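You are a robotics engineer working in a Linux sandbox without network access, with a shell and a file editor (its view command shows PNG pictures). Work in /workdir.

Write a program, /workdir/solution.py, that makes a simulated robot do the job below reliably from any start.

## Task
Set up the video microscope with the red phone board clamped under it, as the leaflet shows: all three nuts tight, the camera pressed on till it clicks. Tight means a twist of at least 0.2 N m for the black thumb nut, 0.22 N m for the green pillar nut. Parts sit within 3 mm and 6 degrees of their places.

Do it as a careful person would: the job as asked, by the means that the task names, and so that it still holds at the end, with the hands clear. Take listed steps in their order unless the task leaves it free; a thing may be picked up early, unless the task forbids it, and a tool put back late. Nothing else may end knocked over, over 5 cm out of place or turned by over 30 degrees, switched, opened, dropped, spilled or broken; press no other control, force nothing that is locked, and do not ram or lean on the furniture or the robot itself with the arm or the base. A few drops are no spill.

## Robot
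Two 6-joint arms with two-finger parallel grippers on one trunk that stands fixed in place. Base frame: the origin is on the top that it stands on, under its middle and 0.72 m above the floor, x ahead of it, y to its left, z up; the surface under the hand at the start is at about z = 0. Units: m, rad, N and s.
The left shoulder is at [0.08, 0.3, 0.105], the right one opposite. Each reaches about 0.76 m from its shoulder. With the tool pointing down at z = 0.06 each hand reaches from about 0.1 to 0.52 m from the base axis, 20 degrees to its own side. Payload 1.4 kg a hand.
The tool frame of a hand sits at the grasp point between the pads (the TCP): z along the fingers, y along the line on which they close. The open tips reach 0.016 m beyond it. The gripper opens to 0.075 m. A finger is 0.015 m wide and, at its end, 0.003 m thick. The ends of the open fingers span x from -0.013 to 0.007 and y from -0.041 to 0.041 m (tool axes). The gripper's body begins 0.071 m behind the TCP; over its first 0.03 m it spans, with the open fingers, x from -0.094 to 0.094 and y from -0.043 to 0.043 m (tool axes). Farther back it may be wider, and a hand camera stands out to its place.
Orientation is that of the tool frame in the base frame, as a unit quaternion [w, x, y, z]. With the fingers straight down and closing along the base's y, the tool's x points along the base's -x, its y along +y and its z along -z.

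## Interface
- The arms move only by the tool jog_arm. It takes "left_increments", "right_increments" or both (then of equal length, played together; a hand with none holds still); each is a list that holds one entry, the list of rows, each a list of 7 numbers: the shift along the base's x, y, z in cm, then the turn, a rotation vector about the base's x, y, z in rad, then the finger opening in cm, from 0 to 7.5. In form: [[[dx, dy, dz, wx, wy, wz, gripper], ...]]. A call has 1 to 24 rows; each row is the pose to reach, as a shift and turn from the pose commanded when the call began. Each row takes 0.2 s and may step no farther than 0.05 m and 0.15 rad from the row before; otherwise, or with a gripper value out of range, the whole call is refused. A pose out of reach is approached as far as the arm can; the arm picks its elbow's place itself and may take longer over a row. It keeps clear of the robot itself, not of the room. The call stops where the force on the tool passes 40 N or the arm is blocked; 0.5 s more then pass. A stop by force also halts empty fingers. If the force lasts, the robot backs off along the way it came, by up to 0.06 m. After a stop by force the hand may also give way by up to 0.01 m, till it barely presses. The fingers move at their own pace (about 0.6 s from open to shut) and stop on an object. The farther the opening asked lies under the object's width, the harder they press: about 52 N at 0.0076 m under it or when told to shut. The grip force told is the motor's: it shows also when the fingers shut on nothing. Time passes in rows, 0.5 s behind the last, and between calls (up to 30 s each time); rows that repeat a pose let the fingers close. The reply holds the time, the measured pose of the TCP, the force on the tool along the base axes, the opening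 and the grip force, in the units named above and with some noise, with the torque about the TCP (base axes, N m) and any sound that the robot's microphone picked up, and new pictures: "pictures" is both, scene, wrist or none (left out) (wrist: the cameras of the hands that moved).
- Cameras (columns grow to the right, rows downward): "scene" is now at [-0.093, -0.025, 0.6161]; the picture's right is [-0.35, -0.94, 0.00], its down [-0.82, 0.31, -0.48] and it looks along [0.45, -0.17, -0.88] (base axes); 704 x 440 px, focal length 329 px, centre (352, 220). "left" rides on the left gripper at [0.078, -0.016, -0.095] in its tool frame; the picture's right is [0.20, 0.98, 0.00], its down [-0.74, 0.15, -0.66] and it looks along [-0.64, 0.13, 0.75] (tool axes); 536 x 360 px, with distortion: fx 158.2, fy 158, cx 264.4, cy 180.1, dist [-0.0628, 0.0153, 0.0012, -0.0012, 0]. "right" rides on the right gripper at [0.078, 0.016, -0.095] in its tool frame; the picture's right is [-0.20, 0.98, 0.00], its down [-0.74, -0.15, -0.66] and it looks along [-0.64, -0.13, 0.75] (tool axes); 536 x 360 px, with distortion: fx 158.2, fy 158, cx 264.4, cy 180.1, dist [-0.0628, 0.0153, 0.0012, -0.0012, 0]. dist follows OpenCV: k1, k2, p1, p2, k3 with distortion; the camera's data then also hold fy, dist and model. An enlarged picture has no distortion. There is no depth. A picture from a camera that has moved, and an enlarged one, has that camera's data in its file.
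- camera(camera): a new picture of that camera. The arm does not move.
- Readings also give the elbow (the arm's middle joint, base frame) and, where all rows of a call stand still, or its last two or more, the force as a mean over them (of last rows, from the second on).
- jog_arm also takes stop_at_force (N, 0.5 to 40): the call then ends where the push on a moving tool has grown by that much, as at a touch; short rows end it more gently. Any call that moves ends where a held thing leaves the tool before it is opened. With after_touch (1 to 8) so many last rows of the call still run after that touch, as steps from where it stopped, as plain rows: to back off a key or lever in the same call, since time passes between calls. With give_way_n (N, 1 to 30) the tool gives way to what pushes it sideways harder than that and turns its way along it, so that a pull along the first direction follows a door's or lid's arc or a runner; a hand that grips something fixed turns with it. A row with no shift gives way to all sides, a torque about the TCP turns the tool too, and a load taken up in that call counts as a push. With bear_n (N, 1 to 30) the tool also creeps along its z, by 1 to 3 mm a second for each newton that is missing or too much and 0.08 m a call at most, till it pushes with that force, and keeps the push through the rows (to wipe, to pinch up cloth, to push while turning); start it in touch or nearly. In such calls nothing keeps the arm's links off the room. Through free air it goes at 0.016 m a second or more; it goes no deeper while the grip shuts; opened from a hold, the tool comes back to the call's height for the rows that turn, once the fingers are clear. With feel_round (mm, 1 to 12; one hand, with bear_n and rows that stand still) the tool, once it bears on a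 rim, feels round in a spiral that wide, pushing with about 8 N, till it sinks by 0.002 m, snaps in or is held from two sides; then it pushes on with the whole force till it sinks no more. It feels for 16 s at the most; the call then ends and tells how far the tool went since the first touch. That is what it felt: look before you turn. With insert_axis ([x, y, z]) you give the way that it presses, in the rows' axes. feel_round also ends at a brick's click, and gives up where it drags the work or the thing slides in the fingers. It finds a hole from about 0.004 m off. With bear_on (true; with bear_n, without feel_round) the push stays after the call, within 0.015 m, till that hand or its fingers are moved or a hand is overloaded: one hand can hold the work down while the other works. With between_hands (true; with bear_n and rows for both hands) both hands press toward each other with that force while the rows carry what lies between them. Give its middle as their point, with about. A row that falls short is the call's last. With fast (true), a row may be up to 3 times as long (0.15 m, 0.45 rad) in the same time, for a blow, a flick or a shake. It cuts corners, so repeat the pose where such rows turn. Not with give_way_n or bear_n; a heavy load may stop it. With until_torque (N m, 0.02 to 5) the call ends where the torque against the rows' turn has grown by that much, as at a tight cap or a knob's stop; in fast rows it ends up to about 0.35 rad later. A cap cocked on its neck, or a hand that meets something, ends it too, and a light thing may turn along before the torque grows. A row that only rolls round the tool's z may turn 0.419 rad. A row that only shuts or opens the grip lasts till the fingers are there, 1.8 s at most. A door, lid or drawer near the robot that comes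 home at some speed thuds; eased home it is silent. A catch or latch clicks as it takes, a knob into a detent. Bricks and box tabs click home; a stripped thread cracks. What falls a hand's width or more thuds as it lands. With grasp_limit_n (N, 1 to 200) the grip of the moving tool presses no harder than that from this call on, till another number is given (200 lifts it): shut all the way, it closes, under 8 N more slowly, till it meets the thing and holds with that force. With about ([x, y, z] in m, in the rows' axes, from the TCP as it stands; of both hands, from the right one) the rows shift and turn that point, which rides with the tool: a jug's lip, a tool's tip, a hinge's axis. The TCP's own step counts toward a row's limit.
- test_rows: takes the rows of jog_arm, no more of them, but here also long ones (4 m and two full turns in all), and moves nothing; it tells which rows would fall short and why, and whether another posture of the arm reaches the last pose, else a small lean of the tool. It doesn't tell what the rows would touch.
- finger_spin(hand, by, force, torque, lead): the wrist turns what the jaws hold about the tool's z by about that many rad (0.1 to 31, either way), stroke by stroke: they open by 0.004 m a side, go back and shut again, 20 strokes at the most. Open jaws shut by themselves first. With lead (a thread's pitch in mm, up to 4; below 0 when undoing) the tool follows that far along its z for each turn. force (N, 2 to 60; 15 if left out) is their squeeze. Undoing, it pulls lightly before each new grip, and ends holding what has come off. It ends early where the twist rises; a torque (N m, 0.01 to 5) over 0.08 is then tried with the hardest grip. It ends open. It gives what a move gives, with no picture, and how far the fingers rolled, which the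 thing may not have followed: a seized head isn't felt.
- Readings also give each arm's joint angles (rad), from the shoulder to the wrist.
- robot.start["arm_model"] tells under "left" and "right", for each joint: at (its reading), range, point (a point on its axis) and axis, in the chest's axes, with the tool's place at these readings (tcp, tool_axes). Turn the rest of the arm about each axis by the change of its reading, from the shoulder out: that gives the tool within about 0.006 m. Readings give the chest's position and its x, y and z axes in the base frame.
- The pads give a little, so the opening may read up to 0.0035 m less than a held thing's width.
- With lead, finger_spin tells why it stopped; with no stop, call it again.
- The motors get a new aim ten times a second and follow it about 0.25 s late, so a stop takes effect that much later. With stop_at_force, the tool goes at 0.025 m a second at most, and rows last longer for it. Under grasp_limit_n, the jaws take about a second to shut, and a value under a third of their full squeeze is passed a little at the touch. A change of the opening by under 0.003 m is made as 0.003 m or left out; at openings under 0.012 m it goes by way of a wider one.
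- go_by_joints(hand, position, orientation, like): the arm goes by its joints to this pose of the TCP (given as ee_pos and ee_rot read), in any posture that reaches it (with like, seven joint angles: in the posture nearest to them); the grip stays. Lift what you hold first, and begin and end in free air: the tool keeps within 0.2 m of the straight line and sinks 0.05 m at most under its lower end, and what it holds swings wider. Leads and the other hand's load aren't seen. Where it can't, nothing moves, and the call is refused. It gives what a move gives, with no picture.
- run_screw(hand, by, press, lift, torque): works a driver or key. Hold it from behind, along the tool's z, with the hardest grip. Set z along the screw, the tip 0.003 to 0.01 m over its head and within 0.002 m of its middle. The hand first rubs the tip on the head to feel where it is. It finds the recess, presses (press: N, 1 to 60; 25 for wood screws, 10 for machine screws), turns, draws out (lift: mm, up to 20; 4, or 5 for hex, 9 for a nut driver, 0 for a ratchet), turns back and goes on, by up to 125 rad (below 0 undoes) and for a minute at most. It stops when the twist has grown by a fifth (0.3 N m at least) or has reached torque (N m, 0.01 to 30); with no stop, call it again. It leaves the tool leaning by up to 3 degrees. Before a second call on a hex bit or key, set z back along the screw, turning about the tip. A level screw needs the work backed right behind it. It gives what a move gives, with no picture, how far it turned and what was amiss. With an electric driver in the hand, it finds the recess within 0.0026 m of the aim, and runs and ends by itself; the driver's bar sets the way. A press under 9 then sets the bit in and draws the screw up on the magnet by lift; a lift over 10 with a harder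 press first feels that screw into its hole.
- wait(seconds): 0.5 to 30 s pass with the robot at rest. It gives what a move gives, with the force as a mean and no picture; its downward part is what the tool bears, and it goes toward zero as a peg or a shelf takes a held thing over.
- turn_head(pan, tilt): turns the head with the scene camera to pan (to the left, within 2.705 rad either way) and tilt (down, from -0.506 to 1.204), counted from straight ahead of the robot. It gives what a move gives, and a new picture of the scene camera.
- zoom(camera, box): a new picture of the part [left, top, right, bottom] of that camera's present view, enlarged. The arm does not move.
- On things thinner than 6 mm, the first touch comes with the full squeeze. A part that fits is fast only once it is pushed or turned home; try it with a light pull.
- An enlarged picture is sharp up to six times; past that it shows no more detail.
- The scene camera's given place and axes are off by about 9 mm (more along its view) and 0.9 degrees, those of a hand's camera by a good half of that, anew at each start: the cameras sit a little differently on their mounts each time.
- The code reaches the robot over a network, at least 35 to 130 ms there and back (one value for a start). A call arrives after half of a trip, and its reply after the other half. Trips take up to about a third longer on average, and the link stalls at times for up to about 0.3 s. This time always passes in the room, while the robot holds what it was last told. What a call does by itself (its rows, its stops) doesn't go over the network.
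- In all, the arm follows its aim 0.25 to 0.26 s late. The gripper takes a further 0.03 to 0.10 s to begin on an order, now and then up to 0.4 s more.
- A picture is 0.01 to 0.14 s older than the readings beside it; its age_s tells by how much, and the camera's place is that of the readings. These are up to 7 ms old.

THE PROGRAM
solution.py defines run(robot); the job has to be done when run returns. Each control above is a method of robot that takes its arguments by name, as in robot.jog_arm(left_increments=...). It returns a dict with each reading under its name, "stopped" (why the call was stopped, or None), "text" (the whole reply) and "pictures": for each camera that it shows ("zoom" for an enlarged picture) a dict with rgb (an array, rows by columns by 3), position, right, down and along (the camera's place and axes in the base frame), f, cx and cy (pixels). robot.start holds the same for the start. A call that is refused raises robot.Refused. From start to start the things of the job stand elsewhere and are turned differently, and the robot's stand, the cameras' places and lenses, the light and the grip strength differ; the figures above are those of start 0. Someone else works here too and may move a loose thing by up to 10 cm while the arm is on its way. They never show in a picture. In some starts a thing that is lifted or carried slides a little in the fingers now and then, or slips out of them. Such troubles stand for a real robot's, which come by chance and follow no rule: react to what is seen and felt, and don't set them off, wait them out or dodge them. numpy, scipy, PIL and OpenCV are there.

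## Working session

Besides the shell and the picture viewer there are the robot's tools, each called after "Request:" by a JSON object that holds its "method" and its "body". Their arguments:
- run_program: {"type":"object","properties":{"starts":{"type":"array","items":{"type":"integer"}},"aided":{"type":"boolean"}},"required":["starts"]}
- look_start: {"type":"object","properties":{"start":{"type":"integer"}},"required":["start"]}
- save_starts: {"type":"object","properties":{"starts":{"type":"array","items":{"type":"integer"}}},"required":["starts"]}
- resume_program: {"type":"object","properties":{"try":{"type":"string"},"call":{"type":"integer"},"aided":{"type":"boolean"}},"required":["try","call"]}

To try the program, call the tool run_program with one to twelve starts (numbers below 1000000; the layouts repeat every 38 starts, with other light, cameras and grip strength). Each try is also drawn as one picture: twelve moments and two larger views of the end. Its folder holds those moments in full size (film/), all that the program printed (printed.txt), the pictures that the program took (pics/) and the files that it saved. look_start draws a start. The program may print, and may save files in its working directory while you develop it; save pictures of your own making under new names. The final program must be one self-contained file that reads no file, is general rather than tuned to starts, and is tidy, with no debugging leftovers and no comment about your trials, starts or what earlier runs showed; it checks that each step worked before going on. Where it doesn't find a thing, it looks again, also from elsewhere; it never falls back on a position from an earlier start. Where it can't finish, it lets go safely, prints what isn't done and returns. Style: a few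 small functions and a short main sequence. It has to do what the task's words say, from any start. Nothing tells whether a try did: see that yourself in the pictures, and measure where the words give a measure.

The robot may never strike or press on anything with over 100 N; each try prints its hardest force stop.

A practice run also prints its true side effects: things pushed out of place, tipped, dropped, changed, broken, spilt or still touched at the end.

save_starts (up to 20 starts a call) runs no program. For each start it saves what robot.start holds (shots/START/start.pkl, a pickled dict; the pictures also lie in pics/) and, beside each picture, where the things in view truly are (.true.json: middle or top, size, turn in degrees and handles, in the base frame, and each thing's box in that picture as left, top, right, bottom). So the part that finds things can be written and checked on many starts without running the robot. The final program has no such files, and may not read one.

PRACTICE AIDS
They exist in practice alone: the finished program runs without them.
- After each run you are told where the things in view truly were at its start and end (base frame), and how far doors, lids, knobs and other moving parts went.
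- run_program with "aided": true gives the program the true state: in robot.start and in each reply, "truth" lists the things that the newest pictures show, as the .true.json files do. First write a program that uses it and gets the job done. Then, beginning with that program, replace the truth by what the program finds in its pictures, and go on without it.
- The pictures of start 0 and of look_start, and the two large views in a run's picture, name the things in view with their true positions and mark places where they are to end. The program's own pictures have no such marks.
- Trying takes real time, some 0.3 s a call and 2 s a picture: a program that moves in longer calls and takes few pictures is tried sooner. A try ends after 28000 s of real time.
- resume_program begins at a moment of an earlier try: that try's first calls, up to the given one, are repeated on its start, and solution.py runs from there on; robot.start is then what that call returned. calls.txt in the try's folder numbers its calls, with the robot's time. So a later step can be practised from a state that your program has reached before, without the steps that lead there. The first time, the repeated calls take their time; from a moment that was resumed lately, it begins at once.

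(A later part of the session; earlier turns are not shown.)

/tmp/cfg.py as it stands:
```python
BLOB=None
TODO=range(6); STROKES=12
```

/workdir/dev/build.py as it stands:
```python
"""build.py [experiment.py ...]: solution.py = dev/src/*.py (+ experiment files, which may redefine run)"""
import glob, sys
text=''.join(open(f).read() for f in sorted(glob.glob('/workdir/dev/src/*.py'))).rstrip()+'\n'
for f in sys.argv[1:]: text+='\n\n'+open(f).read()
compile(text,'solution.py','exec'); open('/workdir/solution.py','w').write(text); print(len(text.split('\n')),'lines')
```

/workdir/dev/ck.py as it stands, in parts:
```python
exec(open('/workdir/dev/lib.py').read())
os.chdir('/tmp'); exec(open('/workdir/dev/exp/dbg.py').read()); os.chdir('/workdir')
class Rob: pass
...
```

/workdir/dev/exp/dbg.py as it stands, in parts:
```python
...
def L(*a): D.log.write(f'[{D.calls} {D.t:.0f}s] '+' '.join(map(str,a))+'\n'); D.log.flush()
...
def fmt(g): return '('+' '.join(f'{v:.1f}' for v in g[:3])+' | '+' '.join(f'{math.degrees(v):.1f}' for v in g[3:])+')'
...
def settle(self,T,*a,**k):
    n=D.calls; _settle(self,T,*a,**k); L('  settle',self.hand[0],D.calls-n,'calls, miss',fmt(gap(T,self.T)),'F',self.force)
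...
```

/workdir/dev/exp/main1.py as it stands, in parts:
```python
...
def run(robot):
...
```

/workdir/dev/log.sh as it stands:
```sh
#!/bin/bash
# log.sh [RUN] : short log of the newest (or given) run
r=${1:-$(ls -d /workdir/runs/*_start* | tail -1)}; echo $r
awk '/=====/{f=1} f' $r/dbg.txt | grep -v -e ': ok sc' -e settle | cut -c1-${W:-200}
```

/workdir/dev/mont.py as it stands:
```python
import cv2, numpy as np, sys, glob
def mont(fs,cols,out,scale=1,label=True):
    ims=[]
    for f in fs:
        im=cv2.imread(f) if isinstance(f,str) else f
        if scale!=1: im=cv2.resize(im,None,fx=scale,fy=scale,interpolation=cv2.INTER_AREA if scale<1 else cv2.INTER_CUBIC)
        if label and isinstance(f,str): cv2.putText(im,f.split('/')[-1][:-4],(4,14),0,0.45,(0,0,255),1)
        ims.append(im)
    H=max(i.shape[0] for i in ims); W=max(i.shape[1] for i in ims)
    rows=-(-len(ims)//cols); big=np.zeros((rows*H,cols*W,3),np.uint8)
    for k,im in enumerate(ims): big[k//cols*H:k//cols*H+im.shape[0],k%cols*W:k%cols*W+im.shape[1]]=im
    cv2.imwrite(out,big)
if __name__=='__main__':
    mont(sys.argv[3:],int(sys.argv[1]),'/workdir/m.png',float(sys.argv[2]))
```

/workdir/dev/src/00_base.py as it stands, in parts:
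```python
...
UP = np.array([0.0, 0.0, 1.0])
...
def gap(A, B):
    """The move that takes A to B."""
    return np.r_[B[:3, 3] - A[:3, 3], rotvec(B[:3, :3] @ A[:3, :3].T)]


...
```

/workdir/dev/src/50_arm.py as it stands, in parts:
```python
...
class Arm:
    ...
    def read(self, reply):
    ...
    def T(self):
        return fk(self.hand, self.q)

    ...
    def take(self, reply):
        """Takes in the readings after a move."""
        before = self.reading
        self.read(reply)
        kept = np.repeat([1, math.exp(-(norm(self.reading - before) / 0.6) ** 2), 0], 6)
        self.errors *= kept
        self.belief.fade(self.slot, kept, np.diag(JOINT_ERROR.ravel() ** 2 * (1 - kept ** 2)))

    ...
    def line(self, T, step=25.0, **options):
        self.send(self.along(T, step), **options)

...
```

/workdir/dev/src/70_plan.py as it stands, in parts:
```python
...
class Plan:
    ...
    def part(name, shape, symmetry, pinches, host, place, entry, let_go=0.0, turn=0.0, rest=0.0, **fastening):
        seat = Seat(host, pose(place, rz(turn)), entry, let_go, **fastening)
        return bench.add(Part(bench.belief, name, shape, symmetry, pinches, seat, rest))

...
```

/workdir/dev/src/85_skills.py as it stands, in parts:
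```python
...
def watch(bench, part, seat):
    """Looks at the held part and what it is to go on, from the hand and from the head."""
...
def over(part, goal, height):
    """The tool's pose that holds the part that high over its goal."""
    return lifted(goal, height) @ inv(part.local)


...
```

View /workdir/runs/031_start0/film.png

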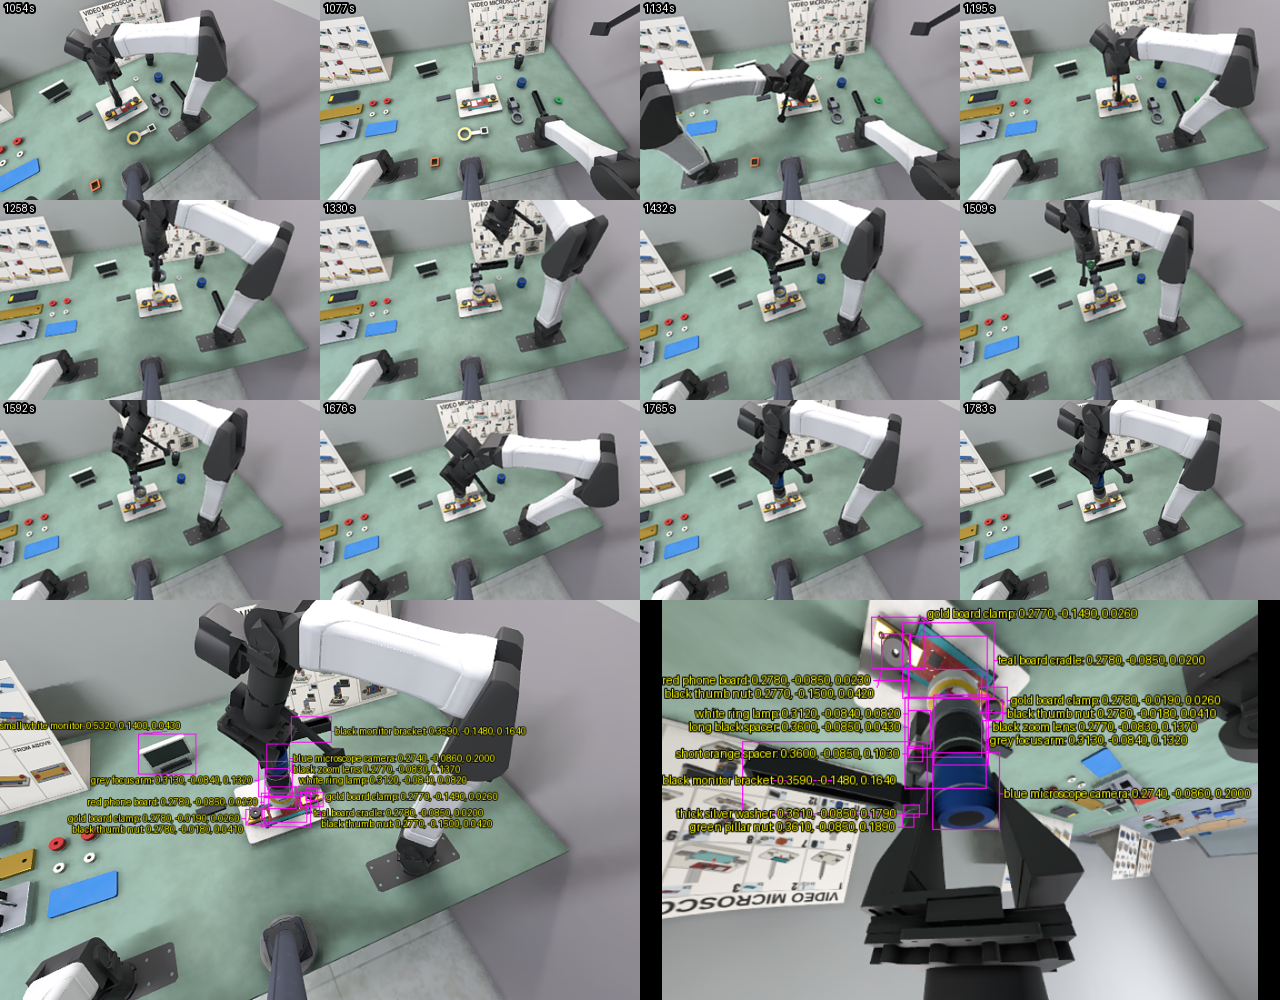

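```bash
cd /workdir
grep -n -e 'see#' runs/031_start0/dbg.txt | tail -42 | cut -d' ' -f3- | cut -c1-130; ls runs/031_start0 | grep ck_; ls runs/031_start0/pics | tail -3
```

```text
see#128 s zoom lens: ok sc 0.78 n 58 moved (-0.7 -1.3 0.0 | -0.2 0.1 -0.2) sd (0.4 0.4 0.3 | 0.3 0.3 0.5) px/mm 3.5
see#129 r stand: ok sc 0.89 n 162 moved (0.3 -0.7 -0.2 | -0.0 -0.1 0.1) sd (0.9 0.9 0.5 | 0.2 0.2 0.3) px/mm 1.5
see#130 r stand: ok sc 0.98 n 92 moved (0.1 -0.0 0.0 | 0.1 -0.0 0.0) sd (0.2 0.2 0.2 | 0.2 0.2 0.2) px/mm 1.7
see#131 r ring lamp: ok sc 0.93 n 282 moved (-0.3 -0.0 0.4 | 0.1 0.1 0.0) sd (0.2 0.3 0.3 | 0.3 0.2 0.2) px/mm 1.6
see#132 r focus arm: ok sc 0.87 n 213 moved (-0.0 -0.1 0.2 | 0.5 -0.1 -0.4) sd (0.2 0.3 0.3 | 0.2 0.2 0.2) px/mm 1.7
see#133 r zoom lens: ok sc 0.82 n 341 moved (-0.1 0.2 -0.2 | -0.1 0.2 0.0) sd (1.1 1.1 0.8 | 0.9 0.9 0.6) px/mm 2.2
see#134 s stand: ok sc 0.94 n 258 moved (-0.1 0.1 -0.0 | 0.0 -0.2 -0.1) sd (0.2 0.1 0.2 | 0.2 0.2 0.2) px/mm 3.0
see#135 s ring lamp: ok sc 0.88 n 276 moved (-0.1 -0.0 0.0 | -0.1 0.1 -0.1) sd (0.2 0.2 0.3 | 0.2 0.2 0.2) px/mm 3.0
see#136 s focus arm: ok sc 0.82 n 177 moved (0.3 -0.1 -0.0 | -0.1 -0.2 -0.3) sd (0.2 0.2 0.3 | 0.2 0.2 0.2) px/mm 3.2
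see#137 s zoom lens: ok sc 0.80 n 47 moved (0.1 -0.4 -0.0 | -0.0 -0.1 -0.0) sd (0.4 0.3 0.3 | 0.3 0.3 0.6) px/mm 3.5
see#138 r focus arm: ok sc 0.80 n 225 moved (-0.5 1.3 -0.3 | 0.4 0.2 -0.0) sd (1.1 1.3 1.5 | 0.3 0.3 0.3) px/mm 2.7
see#139 r zoom lens: ok sc 0.85 n 530 moved (0.1 0.4 -0.2 | -0.0 0.3 0.3) sd (0.7 0.7 1.0 | 0.9 0.9 0.9) px/mm 3.1
see#140 s zoom lens: ok sc 0.97 n 138 moved (-0.0 -0.6 0.2 | -0.1 -0.4 -0.5) sd (0.4 0.4 0.3 | 0.3 0.3 0.8) px/mm 3.3
see#141 r blue camera: ok sc 0.77 n 591 moved (-2.3 -1.6 -1.0 | -0.4 0.4 0.4) sd (2.8 2.2 1.9 | 0.4 0.5 1.9) px/mm 4.7
see#142 r blue camera: ok sc 0.81 n 573 moved (-0.3 -0.5 0.3 | -0.1 0.1 0.3) sd (1.3 1.3 0.6 | 0.3 0.3 1.6) px/mm 4.7
see#143 r blue camera: ok sc 0.75 n 572 moved (0.4 -0.2 0.0 | -0.4 -0.2 0.0) sd (1.0 0.3 0.8 | 0.4 1.2 0.4) px/mm 4.8
see#144 r stand: ok sc 0.91 n 261 moved (0.0 1.4 -0.1 | 0.2 -0.0 0.2) sd (3.1 3.1 1.9 | 0.5 0.5 0.5) px/mm 1.2
see#145 r stand: ok sc 0.99 n 67 moved (0.2 0.1 0.0 | -0.0 0.0 -0.0) sd (0.2 0.2 0.4 | 0.2 0.2 0.2) px/mm 1.9
see#146 r focus arm: ok sc 0.84 n 232 moved (-0.2 0.2 0.4 | 0.1 -0.0 -0.1) sd (0.3 0.3 0.3 | 0.2 0.2 0.2) px/mm 2.0
see#147 r zoom lens: ok sc 0.76 n 331 moved (-0.2 0.0 0.1 | 0.2 0.1 -0.1) sd (0.3 0.2 0.3 | 0.2 0.2 0.7) px/mm 2.3
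see#148 r blue camera: ok sc 0.77 n 522 moved (0.1 0.1 -0.1 | 0.0 -0.1 -0.0) sd (0.8 0.7 0.8 | 0.9 0.9 0.5) px/mm 3.1
see#149 s stand: ok sc 0.94 n 150 moved (-0.0 0.1 0.1 | 0.1 -0.0 -0.1) sd (0.2 0.1 0.2 | 0.2 0.2 0.2) px/mm 3.0
see#150 s focus arm: ok sc 0.82 n 161 moved (0.2 -0.1 -0.2 | -0.1 -0.1 0.1) sd (0.2 0.2 0.3 | 0.2 0.2 0.2) px/mm 3.2
see#151 s zoom lens: ok sc 0.81 n 379 moved (-0.2 -0.0 0.2 | 0.1 -0.1 -0.1) sd (0.3 0.2 0.3 | 0.2 0.2 0.7) px/mm 3.3
see#152 s blue camera: ok sc 0.74 n 285 moved (-0.4 -0.6 0.3 | 0.0 -0.3 0.1) sd (0.4 0.3 0.3 | 0.3 0.3 0.5) px/mm 3.7
see#153 r stand: ok sc 0.91 n 253 moved (0.3 -0.6 -0.3 | -0.0 0.1 -0.1) sd (1.0 1.0 0.5 | 0.2 0.2 0.3) px/mm 1.2
see#154 r stand: ok sc 1.00 n 61 moved (0.1 0.0 0.1 | 0.0 0.1 -0.2) sd (0.2 0.2 0.3 | 0.2 0.2 0.2) px/mm 2.1
see#155 r focus arm: ok sc 0.83 n 242 moved (0.1 -0.1 0.2 | 0.2 -0.0 -0.0) sd (0.2 0.3 0.3 | 0.2 0.2 0.2) px/mm 2.1
see#156 r zoom lens: ok sc 0.80 n 301 moved (0.1 -0.0 -0.1 | 0.2 0.1 0.4) sd (0.2 0.2 0.3 | 0.2 0.2 0.6) px/mm 2.5
see#157 r blue camera: ok sc 0.78 n 530 moved (0.3 0.3 -0.3 | -0.1 0.1 -0.0) sd (0.7 0.7 0.8 | 0.9 0.9 0.6) px/mm 3.2
see#158 s stand: ok sc 0.95 n 155 moved (0.1 0.1 0.1 | 0.1 -0.0 -0.1) sd (0.2 0.1 0.2 | 0.2 0.2 0.2) px/mm 3.1
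see#159 s focus arm: ok sc 0.86 n 135 moved (0.2 -0.0 -0.1 | -0.1 -0.1 0.1) sd (0.2 0.2 0.2 | 0.2 0.2 0.2) px/mm 3.2
see#160 s zoom lens: ok sc 0.85 n 319 moved (0.0 -0.1 0.2 | -0.1 -0.2 -0.0) sd (0.2 0.2 0.3 | 0.2 0.2 0.6) px/mm 3.3
see#161 s blue camera: ok sc 0.69 n 281 moved (-0.3 -0.2 0.1 | 0.0 -0.1 0.1) sd (0.4 0.3 0.3 | 0.3 0.3 0.6) px/mm 3.7
see#162 r stand: ok sc 0.91 n 257 moved (0.2 -0.6 -0.3 | -0.0 0.0 -0.1) sd (0.9 0.9 0.4 | 0.2 0.2 0.3) px/mm 1.2
see#163 r stand: ok sc 0.92 n 258 moved (0.4 -0.1 -0.3 | 0.0 0.0 -0.0) sd (0.9 0.9 0.5 | 0.2 0.2 0.3) px/mm 1.2
see#164 r stand: ok sc 0.92 n 259 moved (0.2 -0.2 0.1 | 0.1 -0.0 -0.0) sd (0.9 0.9 0.5 | 0.2 0.2 0.3) px/mm 1.2
see#165 r stand: ok sc 0.92 n 262 moved (-0.4 0.2 -0.3 | 0.0 0.0 0.1) sd (1.0 1.0 0.5 | 0.2 0.2 0.3) px/mm 1.2
see#166 r stand: ok sc 0.92 n 259 moved (-0.1 0.2 -0.2 | 0.0 0.0 0.1) sd (0.9 1.0 0.5 | 0.2 0.2 0.3) px/mm 1.2
see#167 r stand: ok sc 0.92 n 258 moved (0.1 0.2 0.0 | 0.1 -0.0 0.0) sd (1.0 1.0 0.5 | 0.2 0.2 0.3) px/mm 1.2
see#168 r stand: ok sc 0.90 n 261 moved (0.0 0.4 0.2 | 0.0 -0.1 0.1) sd (1.0 1.0 0.5 | 0.2 0.2 0.3) px/mm 1.2
see#169 r stand: ok sc 0.92 n 260 moved (0.1 0.2 -0.1 | 0.1 0.0 -0.0) sd (0.9 0.9 0.5 | 0.2 0.2 0.3) px/mm 1.2
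ck_10_716.z
ck_11_746.z
ck_12_788.z
ck_13_869.z
ck_14_901.z
ck_7_586.z
ck_8_631.z
ck_9_666.z
993_zoom.png
998_zoom.json
998_zoom.png
```

```bash
cd /workdir && r=runs/031_start0; python3 dev/mont.py 3 1 $r/s0139.jpg $r/s0142.jpg $r/s0143.jpg $r/s0157.jpg $r/s0160.jpg $r/s0161.jpg; ls runs/005*/pics | head -30; ls *.png *.jpg 2>/dev/null
```

```text
000_left.json
000_left.png
000_right.json
000_right.png
000_scene.json
000_scene.png
006_scene.json
006_scene.png
007_zoom.json
007_zoom.png
008_zoom.json
008_zoom.png
009_zoom.json
009_zoom.png
010_zoom.json
010_zoom.png
011_zoom.json
011_zoom.png
012_zoom.json
012_zoom.png
013_zoom.json
013_zoom.png
014_zoom.json
014_zoom.png
015_zoom.json
015_zoom.png
016_zoom.json
016_zoom.png
017_zoom.json
017_zoom.png
leaf.png
m.png
m1.png
m2.png
s0001.jpg
s0002.jpg
s0003.jpg
s0004.jpg
s0005.jpg
s0006.jpg
s0007.jpg
s0008.jpg
s0009.jpg
s0010.jpg
s0011.jpg
s0012.jpg
s0013.jpg
s0014.jpg
s0015.jpg
s0016.jpg
s0017.jpg
s0018.jpg
s0019.jpg
s0020.jpg
s0021.jpg
s0022.jpg
s0023.jpg
s0024.jpg
s0025.jpg
s0026.jpg
s0027.jpg
s0028.jpg
s0029.jpg
s0030.jpg
s0031.jpg
```

View /workdir/m.png

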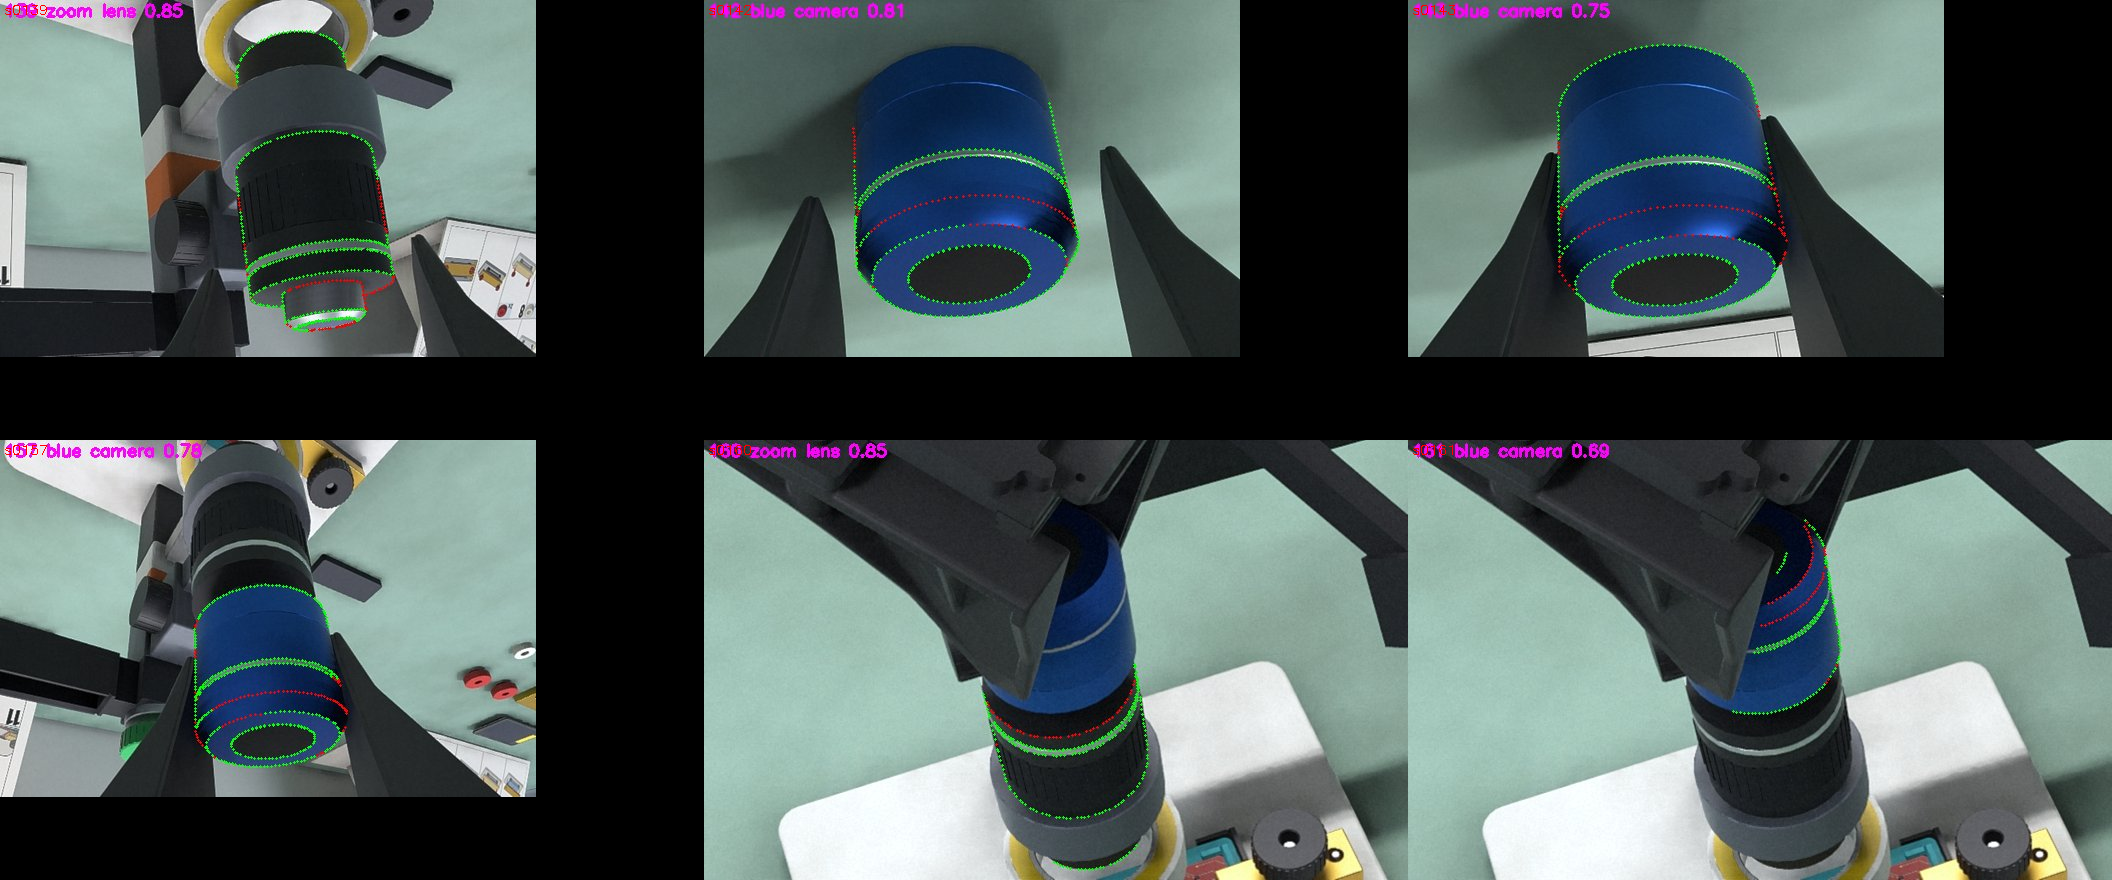

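```bash
cd /workdir && rm -f s0*.jpg && cat > dev/exp/e32.py <<'EOF'
exec(MAIN1)
def off(part):
    e=gap(part.seat.T,part.T); e[5]=0; e[3:5]=np.cross(UP,part.T[:3,2])[:2]; return fmt(e)
_lower=lower
def lower(bench,part,seat,turn,end):
    if not seat.click: return _lower(bench,part,seat,turn,end)
    arm=part.parent; goal=seat.T@turn
    arm.settle(over(part,goal,seat.entry+4),(1.2,1.2,2.5)); L('start',off(part),'dq',(1000*(arm.aim-arm.reading)).round(1))
    for h in np.arange(seat.entry+3,seat.entry-6,-1.5):
        arm.line(over(part,goal,h),2.5); L(f'h {h:.1f}',off(part),'dq',(1000*(arm.aim-arm.reading)).round(1),'F',arm.force)
    if gap(goal,part.T)[2]>8:
        r=bench.robot.jog_arm(**{arm.hand+'_increments':[[[0,0,0,0,0,0,0]]*2]},bear_n=6,feel_round=4,insert_axis=[0,0,-1]); arm.take(r)
        L('feel',off(part),r['text'])
        r=bench.robot.jog_arm(**{arm.hand+'_increments':[[[0,0,0,0,0,0,0]]*2]}); arm.take(r); L('after',off(part),arm.force)
        arm.aim=arm.reading
        watch(bench,part,seat); L('seen',off(part))
EOF
cat > dev/go.py <<'EOF'
"""go.py MAIN 'python settings' [checkpoint file]"""
import sys,base64,subprocess,re
t='BLOB=None\n'
if len(sys.argv)>3: t=f"BLOB={base64.b64encode(open(sys.argv[3],'rb').read())!r}\nCALL={re.findall(r'_(\d+)\.z',sys.argv[3])[0]}\n"
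open('/tmp/cfg.py','w').write(t+sys.argv[2]+'\n')
open('/tmp/main.py','w').write(open(f'/workdir/dev/exp/{sys.argv[1]}.py').read().replace('exec(MAIN1)',open('/workdir/dev/exp/main1.py').read()))
subprocess.run(['python3','/workdir/dev/build.py','/workdir/dev/exp/dbg.py','/tmp/main.py','/tmp/cfg.py'])
EOF
python3 dev/go.py e32 'TODO=range(14,16); TAPS=8; TROUBLES=1' runs/031_start0/ck_14_901.z
```

```text
1860 lines
```

Request:
{"method": "resume_program", "body": {"try": "031_start0", "call": 901, "aided": true}}

```text
start 0: the program ran to its end; ended at 1721 s after 26 calls; force stops 1, the hardest at 44 N; side effects: none; picture: runs/032_start0/film.png
truly, at the start (base frame, m): teal board cradle middle [0.459, -0.101, 0.004], turned -153.0 degrees; red phone board middle [0.354, 0.078, 0.01], turned -87.0 degrees; gold board clamp middle [0.449, 0.059, 0.004], turned -140.0 degrees; gold board clamp middle [0.407, 0.166, 0.004], turned -5.0 degrees; long black spacer middle [0.272, 0.127, 0.028], turned 99.0 degrees; short orange spacer middle [0.06, 0.132, 0.01], turned -96.0 degrees; white ring lamp middle [0.134, -0.095, 0.011], turned 176.0 degrees; grey focus arm middle [0.205, -0.234, 0.02], turned -90.0 degrees; black zoom lens middle [0.475, -0.346, 0.043], turned -148.0 degrees; black monitor bracket middle [0.207, -0.359, 0.012], turned -4.0 degrees; thick silver washer middle [0.421, -0.223, 0.003], turned 121.0 degrees; small white monitor middle [0.532, 0.14, 0.043], turned -81.0 degrees; black thumb nut middle [0.202, 0.078, 0.008], turned -40.0 degrees; black thumb nut middle [0.11, 0.125, 0.008], turned 57.0 degrees; blue microscope camera middle [0.35, -0.321, 0.02], turned -67.0 degrees; red thumb nut middle [0.39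, 0.345, 0.008], turned -90.0 degrees
truly, at the end (base frame, m): teal board cradle middle [0.278, -0.085, 0.02], turned -91.0 degrees; red phone board middle [0.278, -0.085, 0.023], turned -91.0 degrees; gold board clamp middle [0.278, -0.019, 0.026], turned 90.0 degrees; gold board clamp middle [0.277, -0.149, 0.026], turned -90.0 degrees; white ring lamp middle [0.312, -0.084, 0.082], turned -90.0 degrees; grey focus arm middle [0.313, -0.084, 0.133], turned -90.0 degrees; black zoom lens middle [0.479, -0.339, 0.043], turned -166.0 degrees; black monitor bracket middle [0.361, -0.148, 0.163], turned -90.0 degrees; thick silver washer middle [0.434, -0.228, 0.003], turned 113.0 degrees; small white monitor middle [0.532, 0.14, 0.043], turned -81.0 degrees; black thumb nut middle [0.277, -0.15, 0.042], turned 120.0 degrees; black thumb nut middle [0.278, -0.018, 0.041], turned -111.0 degrees; blue microscope camera middle [0.35, -0.321, 0.02], turned -67.0 degrees; microscope leaflet middle [0.654, -0.335, 0.133], turned -90.0 degrees; microscope base middle [0.303, -0.084, 0.099], turned -90.0 degrees
TROUBLES: raise RuntimeError('too many troubles')
                            ^^^^^^^^^^^^^^^^^^^^^^^^^^^^^^^^^^^^^^^
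RuntimeError: too many troubles
```

```bash
cd /workdir; W=400 dev/log.sh | grep -v -e CHECKP -e 'grip (' | cut -c1-330 | head -100
```

```text
/workdir/runs/032_start0
[901 0s] ===== blue camera right pinch 0 tilt 20 drop 0 sweep 0 cost 0.9  cpu 1
[902 1669s] MOVED gold board clamp [ 277. -149.   26.] [0.022, 0.03]
[902 1669s] MOVED black thumb nut [278. -18.  41.] [0.034, 0.049]
[911 1686s] TROUBLE <run_path>.Trouble: the fingers did not shut on the blue camera in ['install', 'fetch', 'fetch', 'take_hold']
[917 1695s]   find merit 0.47 [ 349. -326.   -1.]
[917 1695s] ===== blue camera right pinch 0 tilt 20 drop 0 sweep 0 cost 0.9  cpu 1
[927 1721s] TROUBLE <run_path>.Trouble: the fingers did not shut on the blue camera in ['install', 'fetch', 'fetch', 'take_hold']
[927 1721s] ===== Traceback (most recent call last):
  File "solution.py", line 1653, in install
    fetch(bench, part, plan)
    ~~~~~^^^^^^^^^^^^^^^^^^^
  File "solution.py", line 1813, in fetch
    def fetch(bench,part,plan): _fetch(bench,part,plan); L('in hand',fmt(gap(inv(plan.grasp),part.local)))
                                ~~~~~~^^^^^^^^^^^^^^^^^
  File "solution.py", line 1511, in fetch
    take_hold(part, plan)
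    ~~~~~~~~~^^^^^^^^^^^^
  File "solution.py", line 1493, in take_hold
    raise Trouble(f'the fingers did not shut on the {part.name}')
<run_path>.Trouble: the fingers did not shut on the blue camera

During handling of the above exception, another exception occurred:

Traceback (most recent call last):
  File "solution.py", line 1834, in run
    save(str(k),(bench,stand,parts)); install(bench,part)
                                      ~~~~~~~^^^^^^^^^^^^
  File "solution.py", line 1662, in install
    recover(bench, part, plan)
    ~~~~~~~^^^^^^^^^^^^^^^^^^^
  File "solution.py", line 1820, in recover
    if D.troubles>TROUBLES: raise RuntimeError('too many troubles')
                            ^^^^^^^^^^^^^^^^^^^^^^^^^^^^^^^^^^^^^^^
RuntimeError: too many troubles
```

```bash
cd /workdir
python3 dev/go.py e32 'TODO=[6,7,8,9,10,13,14,15]; TAPS=8; TROUBLES=4'
```

```text
1859 lines
```

Request:
{"method": "run_program", "body": {"starts": [0,2,3], "aided": true}}

```text
start 0: the program ran to its end; ended at 520 s after 318 calls; force stops 1, the hardest at 40 N; side effects: none; picture: runs/033_start0/film.png
truly, at the start (base frame, m): teal board cradle middle [0.459, -0.101, 0.004], turned -153.0 degrees; red phone board middle [0.354, 0.078, 0.01], turned -87.0 degrees; gold board clamp middle [0.449, 0.059, 0.004], turned -140.0 degrees; gold board clamp middle [0.407, 0.166, 0.004], turned -5.0 degrees; long black spacer middle [0.272, 0.127, 0.028], turned 99.0 degrees; short orange spacer middle [0.06, 0.132, 0.01], turned -96.0 degrees; white ring lamp middle [0.134, -0.095, 0.011], turned 176.0 degrees; grey focus arm middle [0.205, -0.234, 0.02], turned -90.0 degrees; black zoom lens middle [0.475, -0.346, 0.043], turned -148.0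 degrees; black monitor bracket middle [0.207, -0.359, 0.012], turned -4.0 degrees; thick silver washer middle [0.421, -0.223, 0.003], turned 121.0 degrees; small white monitor middle [0.532, 0.14, 0.043], turned -81.0 degrees; black thumb nut middle [0.202, 0.078, 0.008], turned -40.0 degrees; black thumb nut middle [0.11, 0.125, 0.008], turned 57.0 degrees; blue microscope camera middle [0.35, -0.321, 0.02], turned -67.0 degrees; red thumb nut middle [0.39, 0.345, 0.008], turned -90.0 degrees
truly, at the end (base frame, m): teal board cradle middle [0.459, -0.101, 0.004], turned -153.0 degrees; red phone board middle [0.354, 0.078, 0.01], turned -87.0 degrees; gold board clamp middle [0.449, 0.059, 0.004], turned -140.0 degrees; gold board clamp middle [0.407, 0.166, 0.004], turned -5.0 degrees; long black spacer middle [0.36, -0.085, 0.044], turned 0.0 degrees; white ring lamp middle [0.312, -0.085, 0.081], turned -90.0 degrees; grey focus arm middle [0.313, -0.085, 0.132], turned -90.0 degrees; black zoom lens middle [0.329, -0.295, 0.022], turned -89.0 degrees; black monitor bracket middle [0.36, -0.149, 0.163], turned -90.0 degrees; thick silver washer middle [0.421, -0.223, 0.003], turned 121.0 degrees; small white monitor middle [0.532, 0.14, 0.043], turned -81.0 degrees; black thumb nut middle [0.202, 0.078, 0.008], turned -40.0 degrees; black thumb nut middle [0.11, 0.125, 0.008], turned 57.0 degrees; blue microscope camera middle [0.382, -0.295, 0.022], turned -89.0 degrees; green pillar nut middle [0.217, -0.459, 0.008], turned 144.0 degrees

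  File "solution.py", line 822, in send
    raise Stopped(reply['stopped'] or 'a pose was out of reach')
<run_path>.Stopped: a pose was out of reach

start 2: the program ran to its end; ended at 20 s after 22 calls; force stops 0; side effects: none; picture: runs/033_start2/film.png
truly, at the start (base frame, m): teal board cradle middle [0.435, 0.07, 0.004], turned -80.0 degrees; red phone board middle [0.339, 0.079, 0.01], turned -88.0 degrees; gold board clamp middle [0.255, 0.052, 0.004], turned 66.0 degrees; gold board clamp middle [0.239, 0.147, 0.004], turned 92.0 degrees; long black spacer middle [0.173, 0.203, 0.028], turned -18.0 degrees; short orange spacer middle [0.432, -0.091, 0.01], turned 176.0 degrees; white ring lamp middle [0.392, -0.519, 0.011], turned -158.0 degrees; grey focus arm middle [0.232, -0.336, 0.02], turned -142.0 degrees; black zoom lens middle [0.603, -0.022, 0.043], turned -57.0 degrees; black monitor bracket middle [0.184, -0.498, 0.012], turned -52.0 degrees; thick silver washer middle [0.354, -0.37, 0.003], turned 11.0 degrees; small white monitor middle [0.529, 0.098, 0.043], turned -98.0 degrees; black thumb nut middle [0.59, 0.129, 0.008], turned -84.0 degrees; black thumb nut middle [0.524, -0.039, 0.008], turned -174.0 degrees; blue microscope camera middle [0.591, -0.153, 0.02], turned 60.0 degrees; green pillar nut middle [0.44, -0.193, 0.008], turned 7.0 degrees
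truly, at the end (base frame, m): teal board cradle middle [0.435, 0.07, 0.004], turned -80.0 degrees; red phone board middle [0.339, 0.079, 0.01], turned -88.0 degrees; gold board clamp middle [0.255, 0.052, 0.004], turned 66.0 degrees; gold board clamp middle [0.239, 0.147, 0.004], turned 92.0 degrees; long black spacer middle [0.173, 0.203, 0.028], turned -18.0 degrees; short orange spacer middle [0.432, -0.091, 0.01], turned 176.0 degrees; white ring lamp middle [0.392, -0.519, 0.011], turned -158.0 degrees; grey focus arm middle [0.232, -0.336, 0.02], turned -142.0 degrees; black zoom lens middle [0.603, -0.022, 0.043], turned -57.0 degrees; black monitor bracket middle [0.184, -0.498, 0.012], turned -52.0 degrees; thick silver washer middle [0.354, -0.37, 0.003], turned 11.0 degrees; small white monitor middle [0.529, 0.098, 0.043], turned -98.0 degrees; black thumb nut middle [0.59, 0.129, 0.008], turned -84.0 degrees; black thumb nut middle [0.524, -0.039, 0.008], turned -174.0 degrees; blue microscope camera middle [0.591, -0.153, 0.02], turned 60.0 degrees; green pillar nut middle [0.44, -0.193, 0.008], turned 7.0 degrees
solution.py", line 1412, in survey_table
    raise Trouble(f'the {thing.name} is not to be seen')
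<run_path>.Trouble: the ring lamp is not to be seen

start 3: the program ran to its end; ended at 55 s after 26 calls; force stops 0; side effects: none; picture: runs/033_start3/film.png
truly, at the start (base frame, m): teal board cradle middle [0.152, 0.154, 0.004], turned 60.0 degrees; red phone board middle [0.444, 0.111, 0.01], turned -100.0 degrees; gold board clamp middle [0.163, -0.039, 0.004], turned 15.0 degrees; gold board clamp middle [0.167, 0.038, 0.004], turned -80.0 degrees; long black spacer middle [0.303, 0.232, 0.028], turned -64.0 degrees; short orange spacer middle [0.459, 0.253, 0.01], turned -35.0 degrees; white ring lamp middle [0.312, -0.235, 0.011], turned -90.0 degrees; grey focus arm middle [0.434, -0.439, 0.02], turned 99.0 degrees; black zoom lens middle [0.347, -0.317, 0.043], turned 166.0 degrees; black monitor bracket middle [0.218, -0.419, 0.012], turned -51.0 degrees; thick silver washer middle [0.129, -0.245, 0.003], turned -83.0 degrees; small white monitor middle [0.563, 0.016, 0.043], turned -120.0 degrees; black thumb nut middle [0.461, -0.007, 0.008], turned -79.0 degrees; black thumb nut middle [0.593, -0.09, 0.008], turned -147.0 degrees; blue microscope camera middle [0.473, -0.095, 0.02], turned -22.0 degrees; green pillar nut middle [0.429, -0.314, 0.008], turned -133.0 degrees
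truly, at the end (base frame, m): teal board cradle middle [0.152, 0.154, 0.004], turned 60.0 degrees; red phone board middle [0.444, 0.111, 0.01], turned -100.0 degrees; gold board clamp middle [0.163, -0.039, 0.004], turned 15.0 degrees; gold board clamp middle [0.167, 0.038, 0.004], turned -80.0 degrees; long black spacer middle [0.303, 0.232, 0.028], turned -64.0 degrees; short orange spacer middle [0.459, 0.253, 0.01], turned -35.0 degrees; white ring lamp middle [0.312, -0.235, 0.011], turned -90.0 degrees; grey focus arm middle [0.434, -0.439, 0.02], turned 99.0 degrees; black zoom lens middle [0.347, -0.317, 0.043], turned 166.0 degrees; black monitor bracket middle [0.218, -0.419, 0.012], turned -51.0 degrees; thick silver washer middle [0.129, -0.245, 0.003], turned -83.0 degrees; small white monitor middle [0.563, 0.016, 0.043], turned -120.0 degrees; black thumb nut middle [0.461, -0.007, 0.008], turned -79.0 degrees; black thumb nut middle [0.593, -0.09, 0.008], turned -147.0 degrees; blue microscope camera middle [0.473, -0.095, 0.02], turned -22.0 degrees; green pillar nut middle [0.429, -0.314, 0.008], turned -133.0 degrees

  File "solution.py", line 822, in send
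    raise Stopped(reply['stopped'] or 'a pose was out of reach')
<run_path>.Stopped: a pose was out of reach
```

```bash
cd /workdir; ls -d runs/*_start* | tail -3; for r in $(ls -d runs/*_start* | tail -3); do W=400 dev/log.sh $r | grep -v -e CHECKP -e 'grip (' -e 'lower:' -e 'n 0 moved' -e MOVED -e 'in hand' | cut -d' ' -f1,3- | cut -c1-200 | head -70; done
```

```text
runs/033_start0
runs/033_start2
runs/033_start3
runs/033_start0
[53 ===== long spacer right pinch 0 tilt 40 drop 72 sweep 0 cost 1.9  cpu 0
[53 TROUBLE <run_path>.Trouble: there is no clear way for the arm in ['install', 'fetch', 'fetch', 'travel', 'find']
[58   find merit 0.55 [271. 125.   0.]
[58 ===== long spacer right pinch 0 tilt 40 drop 72 sweep 0 cost 2.0  cpu 1
[91 RESULT long spacer True (0.1 -0.2 -0.3 | 0.5 4.5 -0.0) TRUE [16. 71.]
[91 ===== ring lamp left pinch 2 tilt 40 drop 0 sweep 0 cost 1.8  cpu 0
[111 see#64 s stand: NO sc 1.00 n 8 moved (-0.0 -0.0 -0.0 | -0.0 0.0 0.0) sd (0.3 0.2 0.3 | 0.2 0.2 0.2) px/mm 3.0
[127 RESULT ring lamp True (0.3 -0.1 -0.1 | 0.2 -1.2 0.1) TRUE [68. 94.]
[127 ===== orange spacer right pinch 0 tilt 40 drop 24 sweep 0 cost 1.5  cpu 0
[160 RESULT orange spacer True (0.4 -0.4 0.9 | -0.1 -1.9 0.2) TRUE [ 93. 114.]
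[160 ===== focus arm right pinch 0 tilt 0 drop 0 sweep 0 cost 0.0 STOPOVER [163.52 -39.26] cpu 1
[175 ===== focus arm right pinch 0 tilt 40 drop 0 sweep 0 cost 1.0  cpu 0
[207 RESULT focus arm True (1.0 -0.3 0.2 | -0.4 -1.3 -0.0) TRUE [111. 154.]
[207 ===== monitor bracket right pinch 1 tilt -30 drop 0 sweep 0 cost 2.7  cpu 0
[235 RESULT monitor bracket True (0.2 0.3 1.3 | 2.3 -1.0 -0.0) TRUE [148. 179.]
[235 ===== zoom lens right pinch 0 tilt 40 drop 0 sweep 0 cost 0.9  cpu 1
[268 RESULT zoom lens True (0.3 0.0 0.2 | 0.0 -0.2 -0.6) TRUE [ 93. 180.]
[268 ===== blue camera right pinch 0 tilt 20 drop 0 sweep 0 cost 0.9  cpu 1
[287 start (-0.5 -1.3 12.7 | -0.5 -1.3 0.0) dq [ 2.1 -6.4  1.1 -7.6  0.6  0. ]
[288 h 13.5 (-0.5 -1.3 12.7 | -0.5 -1.3 0.0) dq [  2.1  -7.6   6.5 -11.7   0.6   0. ] F [ 0.6  0.  -0.1]
[289 h 12.0 (-0.8 -1.2 9.7 | -0.6 -1.2 0.0) dq [ 1.5 -8.8  2.  -9.2  0.9 -0.1] F [ 0.1  0.4 -0.5]
[290 h 10.5 (-0.0 -0.9 8.9 | -0.5 -1.3 0.0) dq [ 2.3 -9.2  4.6 -8.3  1.   1.9] F [ 0.7 -0.2  0.1]
[291 h 9.0 (0.2 -0.4 7.3 | -0.4 -1.4 0.0) dq [ 1.9 -7.6  2.3 -4.2  0.7 -0. ] F [0.8 0.4 0.3]
[292 h 7.5 (0.2 -0.4 5.6 | -0.4 -1.4 0.0) dq [ 1.9 -9.2  3.3 -5.4  0.7 -0. ] F [ 0.8  0.7 -0.3]
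[293 h 6.0 (0.1 -0.7 4.0 | -0.5 -1.3 0.0) dq [  2.3 -10.9   4.8  -7.9   0.5   0. ] F [ 0.3  0.1 -0.5]
[294     press_on: off (-0.3 -1.0 0.4 | -0.4 -1.1 0.0) aim [-4.2 -2.9 -5.1] F [-1.8 -0.7  0.9] T [ 0.07 -0.04 -0.04] w 42.9
[295     press_on: off (-0.7 -0.5 -0.3 | -0.2 -1.5 0.0) aim [ -7.   -6.4 -14.1] F [ 0.1 -0.1  4.4] T [ 0.   -0.01  0.01] w 42.9
[296     press_on: off (-0.9 -0.5 -0.7 | -0.1 -1.4 0.0) aim [-10.2  -9.5 -20.3] F [0.  0.3 9.4] T [-0.03  0.01  0.  ] w 42.9
[297     press_on: off (-1.6 -0.7 -1.2 | -0.1 -1.4 0.0) aim [-13.  -12.6 -26. ] F [-0.4  1.2 12.9] T [ 0.01  0.01 -0.02] w 42.9
[298     press_on: off (-1.8 -1.7 -2.0 | -0.3 -1.2 0.0) aim [-16.3 -15.  -31.1] F [ 0.   0.3 14.5] T [-0.04 -0.04  0.01] w 42.9
[299     press_on: off (-2.5 -2.2 -2.5 | -0.3 -1.1 0.0) aim [-19.2 -17.5 -36.5] F [-0.8 -0.5 17.7] T [ 0.04 -0.02  0.02] w 42.9
[300     press_on: off (-2.6 -2.1 -5.0 | -0.5 -1.0 0.0) aim [-22.4 -20.9 -39.4] F [-0.2  0.2 19.9] T [ 0.   -0.07 -0.05] w 42.9
[301     press_on: off (-3.2 -1.9 -8.6 | -0.8 -0.6 0.0) aim [-26.  -25.  -43.2] F [ 1.3  1.2 23.8] T [-0.13  0.04  0.01] w 42.9
[302     press_on: off (-3.4 -2.2 -9.5 | -0.8 -0.7 0.0) aim [-29.8 -28.9 -50.5] F [ 0.6  2.  29.1] T [-0.17  0.05 -0.02] w 42.9
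[303     press_on: off (-3.8 -2.6 -9.8 | -0.8 -0.6 0.0) aim [-33.4 -32.1 -55.4] F [ 1.1  1.2 29.9] T [-0.1   0.01 -0.04] w 42.9
[304     press_on: off (-3.6 -2.7 -10.6 | -0.5 -1.0 0.0) aim [-37.1 -35.4 -58.7] F [-1.6 -0.3 33.9] T [-0.07 -0.11  0.02] w 42.9
[305     press_on: off (-4.1 -2.5 -11.1 | -0.6 -1.0 0.0) aim [-40.7 -39.4 -62.9] F [-2.3  0.2 36.1] T [-0.05 -0.14 -0.02] w 42.9
[306 TEXT jog_arm stopped in row 1 (right hand): the force on the tool passed its limit at 40 N (the readings are from after the stop); the commanded pose is now the measured one | ['stops so far: 1, 
[306     press_on: off (0.6 0.8 -0.8 | 1.2 -3.2 0.0) aim [0. 0. 0.] F [-0.6 -1.4  1.5] T [-0.04  0.06 -0.01] w 42.9
[306 TROUBLE  row 1 (right hand): the force on the tool passed its limit at 40 N (the readings are from after the stop); the commanded pose is now the measured one in ['install', 'deliver', 'g', 'pres
[309 see#166 r blue camera: NO sc 0.10 n 561 moved (-0.7 -0.1 1.7 | -0.2 1.6 -0.1) sd (1.0 0.3 0.8 | 0.4 1.2 0.6) px/mm 4.8
[314 ===== blue camera right pinch 0 tilt 20 drop 0 sweep 0 cost 0.9  cpu 1
[316 see#167 r blue camera: NO sc 0.14 n 568 moved (3.6 -2.1 0.8 | -0.3 -0.2 0.9) sd (3.5 3.0 2.0 | 0.4 0.6 2.6) px/mm 4.7
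[316 TROUBLE <run_path>.Trouble: the blue camera is not where it was in ['install', 'fetch', 'fetch']
[318 TEXT jog_arm None | ['stops so far: 1, the hardest at 40 N']
[318 ===== Traceback (most recent call last):
 File "solution.py", line 1834, in run
   save(str(k),(bench,stand,parts)); install(bench,part)
                                     ~~~~~~~^^^^^^^^^^^^
 File "solution.py", line 1650, in install
   find_again(bench, part)
   ~~~~~~~~~~^^^^^^^^^^^^^
 File "solution.py", line 1468, in find_again
   for survey in wide_views(bench, thing.middle):
                 ~~~~~~~~~~^^^^^^^^^^^^^^^^^^^^^
 File "solution.py", line 1460, in wide_views
   bench.park(arm)
   ~~~~~~~~~~^^^^^
 File "solution.py", line 1084, in park
   arm.swing(*Route(self, arm, PARKED).find())
   ~~~~~~~~~^^^^^^^^^^^^^^^^^^^^^^^^^^^^^^^^^^
 File "solution.py", line 843, in swing
   self.send(path[1:])
   ~~~~~~~~~^^^^^^^^^^
 File "solution.py", line 822, in send
   raise Stopped(reply['stopped'] or 'a pose was out of reach')
<run_path>.Stopped: pose was out of reach

runs/033_start2
[22 ===== Traceback (most recent call last):
 File "solution.py", line 1831, in run
   survey_table(bench); calibrate(bench)
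   ~~~~~~~~~~~~^^^^^^^
 File "solution.py", line 1412, in survey_table
   raise Trouble(f'the {thing.name} is not to be seen')
<run_path>.Trouble: ring lamp is not to be seen

runs/033_start3
[26 ===== Traceback (most recent call last):
 File "solution.py", line 1831, in run
   survey_table(bench); calibrate(bench)
                        ~~~~~~~~~^^^^^^^
 File "solution.py", line 1451, in calibrate
   bench.travel(arm, q)
   ~~~~~~~~~~~~^^^^^^^^
 File "solution.py", line 1080, in travel
   arm.swing(*Route(self, arm, q).find())
   ~~~~~~~~~^^^^^^^^^^^^^^^^^^^^^^^^^^^^^
 File "solution.py", line 843, in swing
   self.send(path[1:])
   ~~~~~~~~~^^^^^^^^^^
 File "solution.py", line 822, in send
   raise Stopped(reply['stopped'] or 'a pose was out of reach')
<run_path>.Stopped: pose was out of reach
```

```bash
cd /workdir && ls runs/033_start0 | grep -v '^s0'; sed -n 286,310p runs/033_start0/calls.txt | cut -c1-220; grep -rn -i -e heard -e click -e snap runs/03[13]_start0/*.txt | cut -c1-200 | head
```

```text
calls.txt
ck_10_207.z
ck_13_235.z
ck_14_268.z
ck_6_53.z
ck_7_91.z
ck_8_127.z
ck_9_160.z
dbg.txt
film
film.png
obs.pkl
pics
printed.txt
solution.py
286 476.4 s jog_arm
287 478.8 s jog_arm
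288 479.6 s jog_arm
289 480.4 s jog_arm
290 481.2 s jog_arm
291 482.0 s jog_arm
292 482.8 s jog_arm
293 483.6 s jog_arm
294 484.6 s jog_arm
295 485.6 s jog_arm
296 486.6 s jog_arm
297 487.4 s jog_arm
298 488.2 s jog_arm
299 489.0 s jog_arm
300 489.8 s jog_arm
301 490.8 s jog_arm
302 491.8 s jog_arm
303 492.6 s jog_arm
304 493.4 s jog_arm
305 494.2 s jog_arm
306 495.2 s jog_arm
307 497.0 s jog_arm
308 504.2 s jog_arm
309 504.2 s zoom
310 505.7 s jog_arm
runs/031_start0/dbg.txt:155:[758 1352s] TEXT jog_arm stopped in row 6 (right hand): the held thing left the tool; the commanded pose is now the measured one | ['heard: thud']
runs/031_start0/dbg.txt:331:    lower(bench, part, seat, plan.seat_turn, THREAD if seat.twist or seat.click else max(plan.drop, -tips))
```

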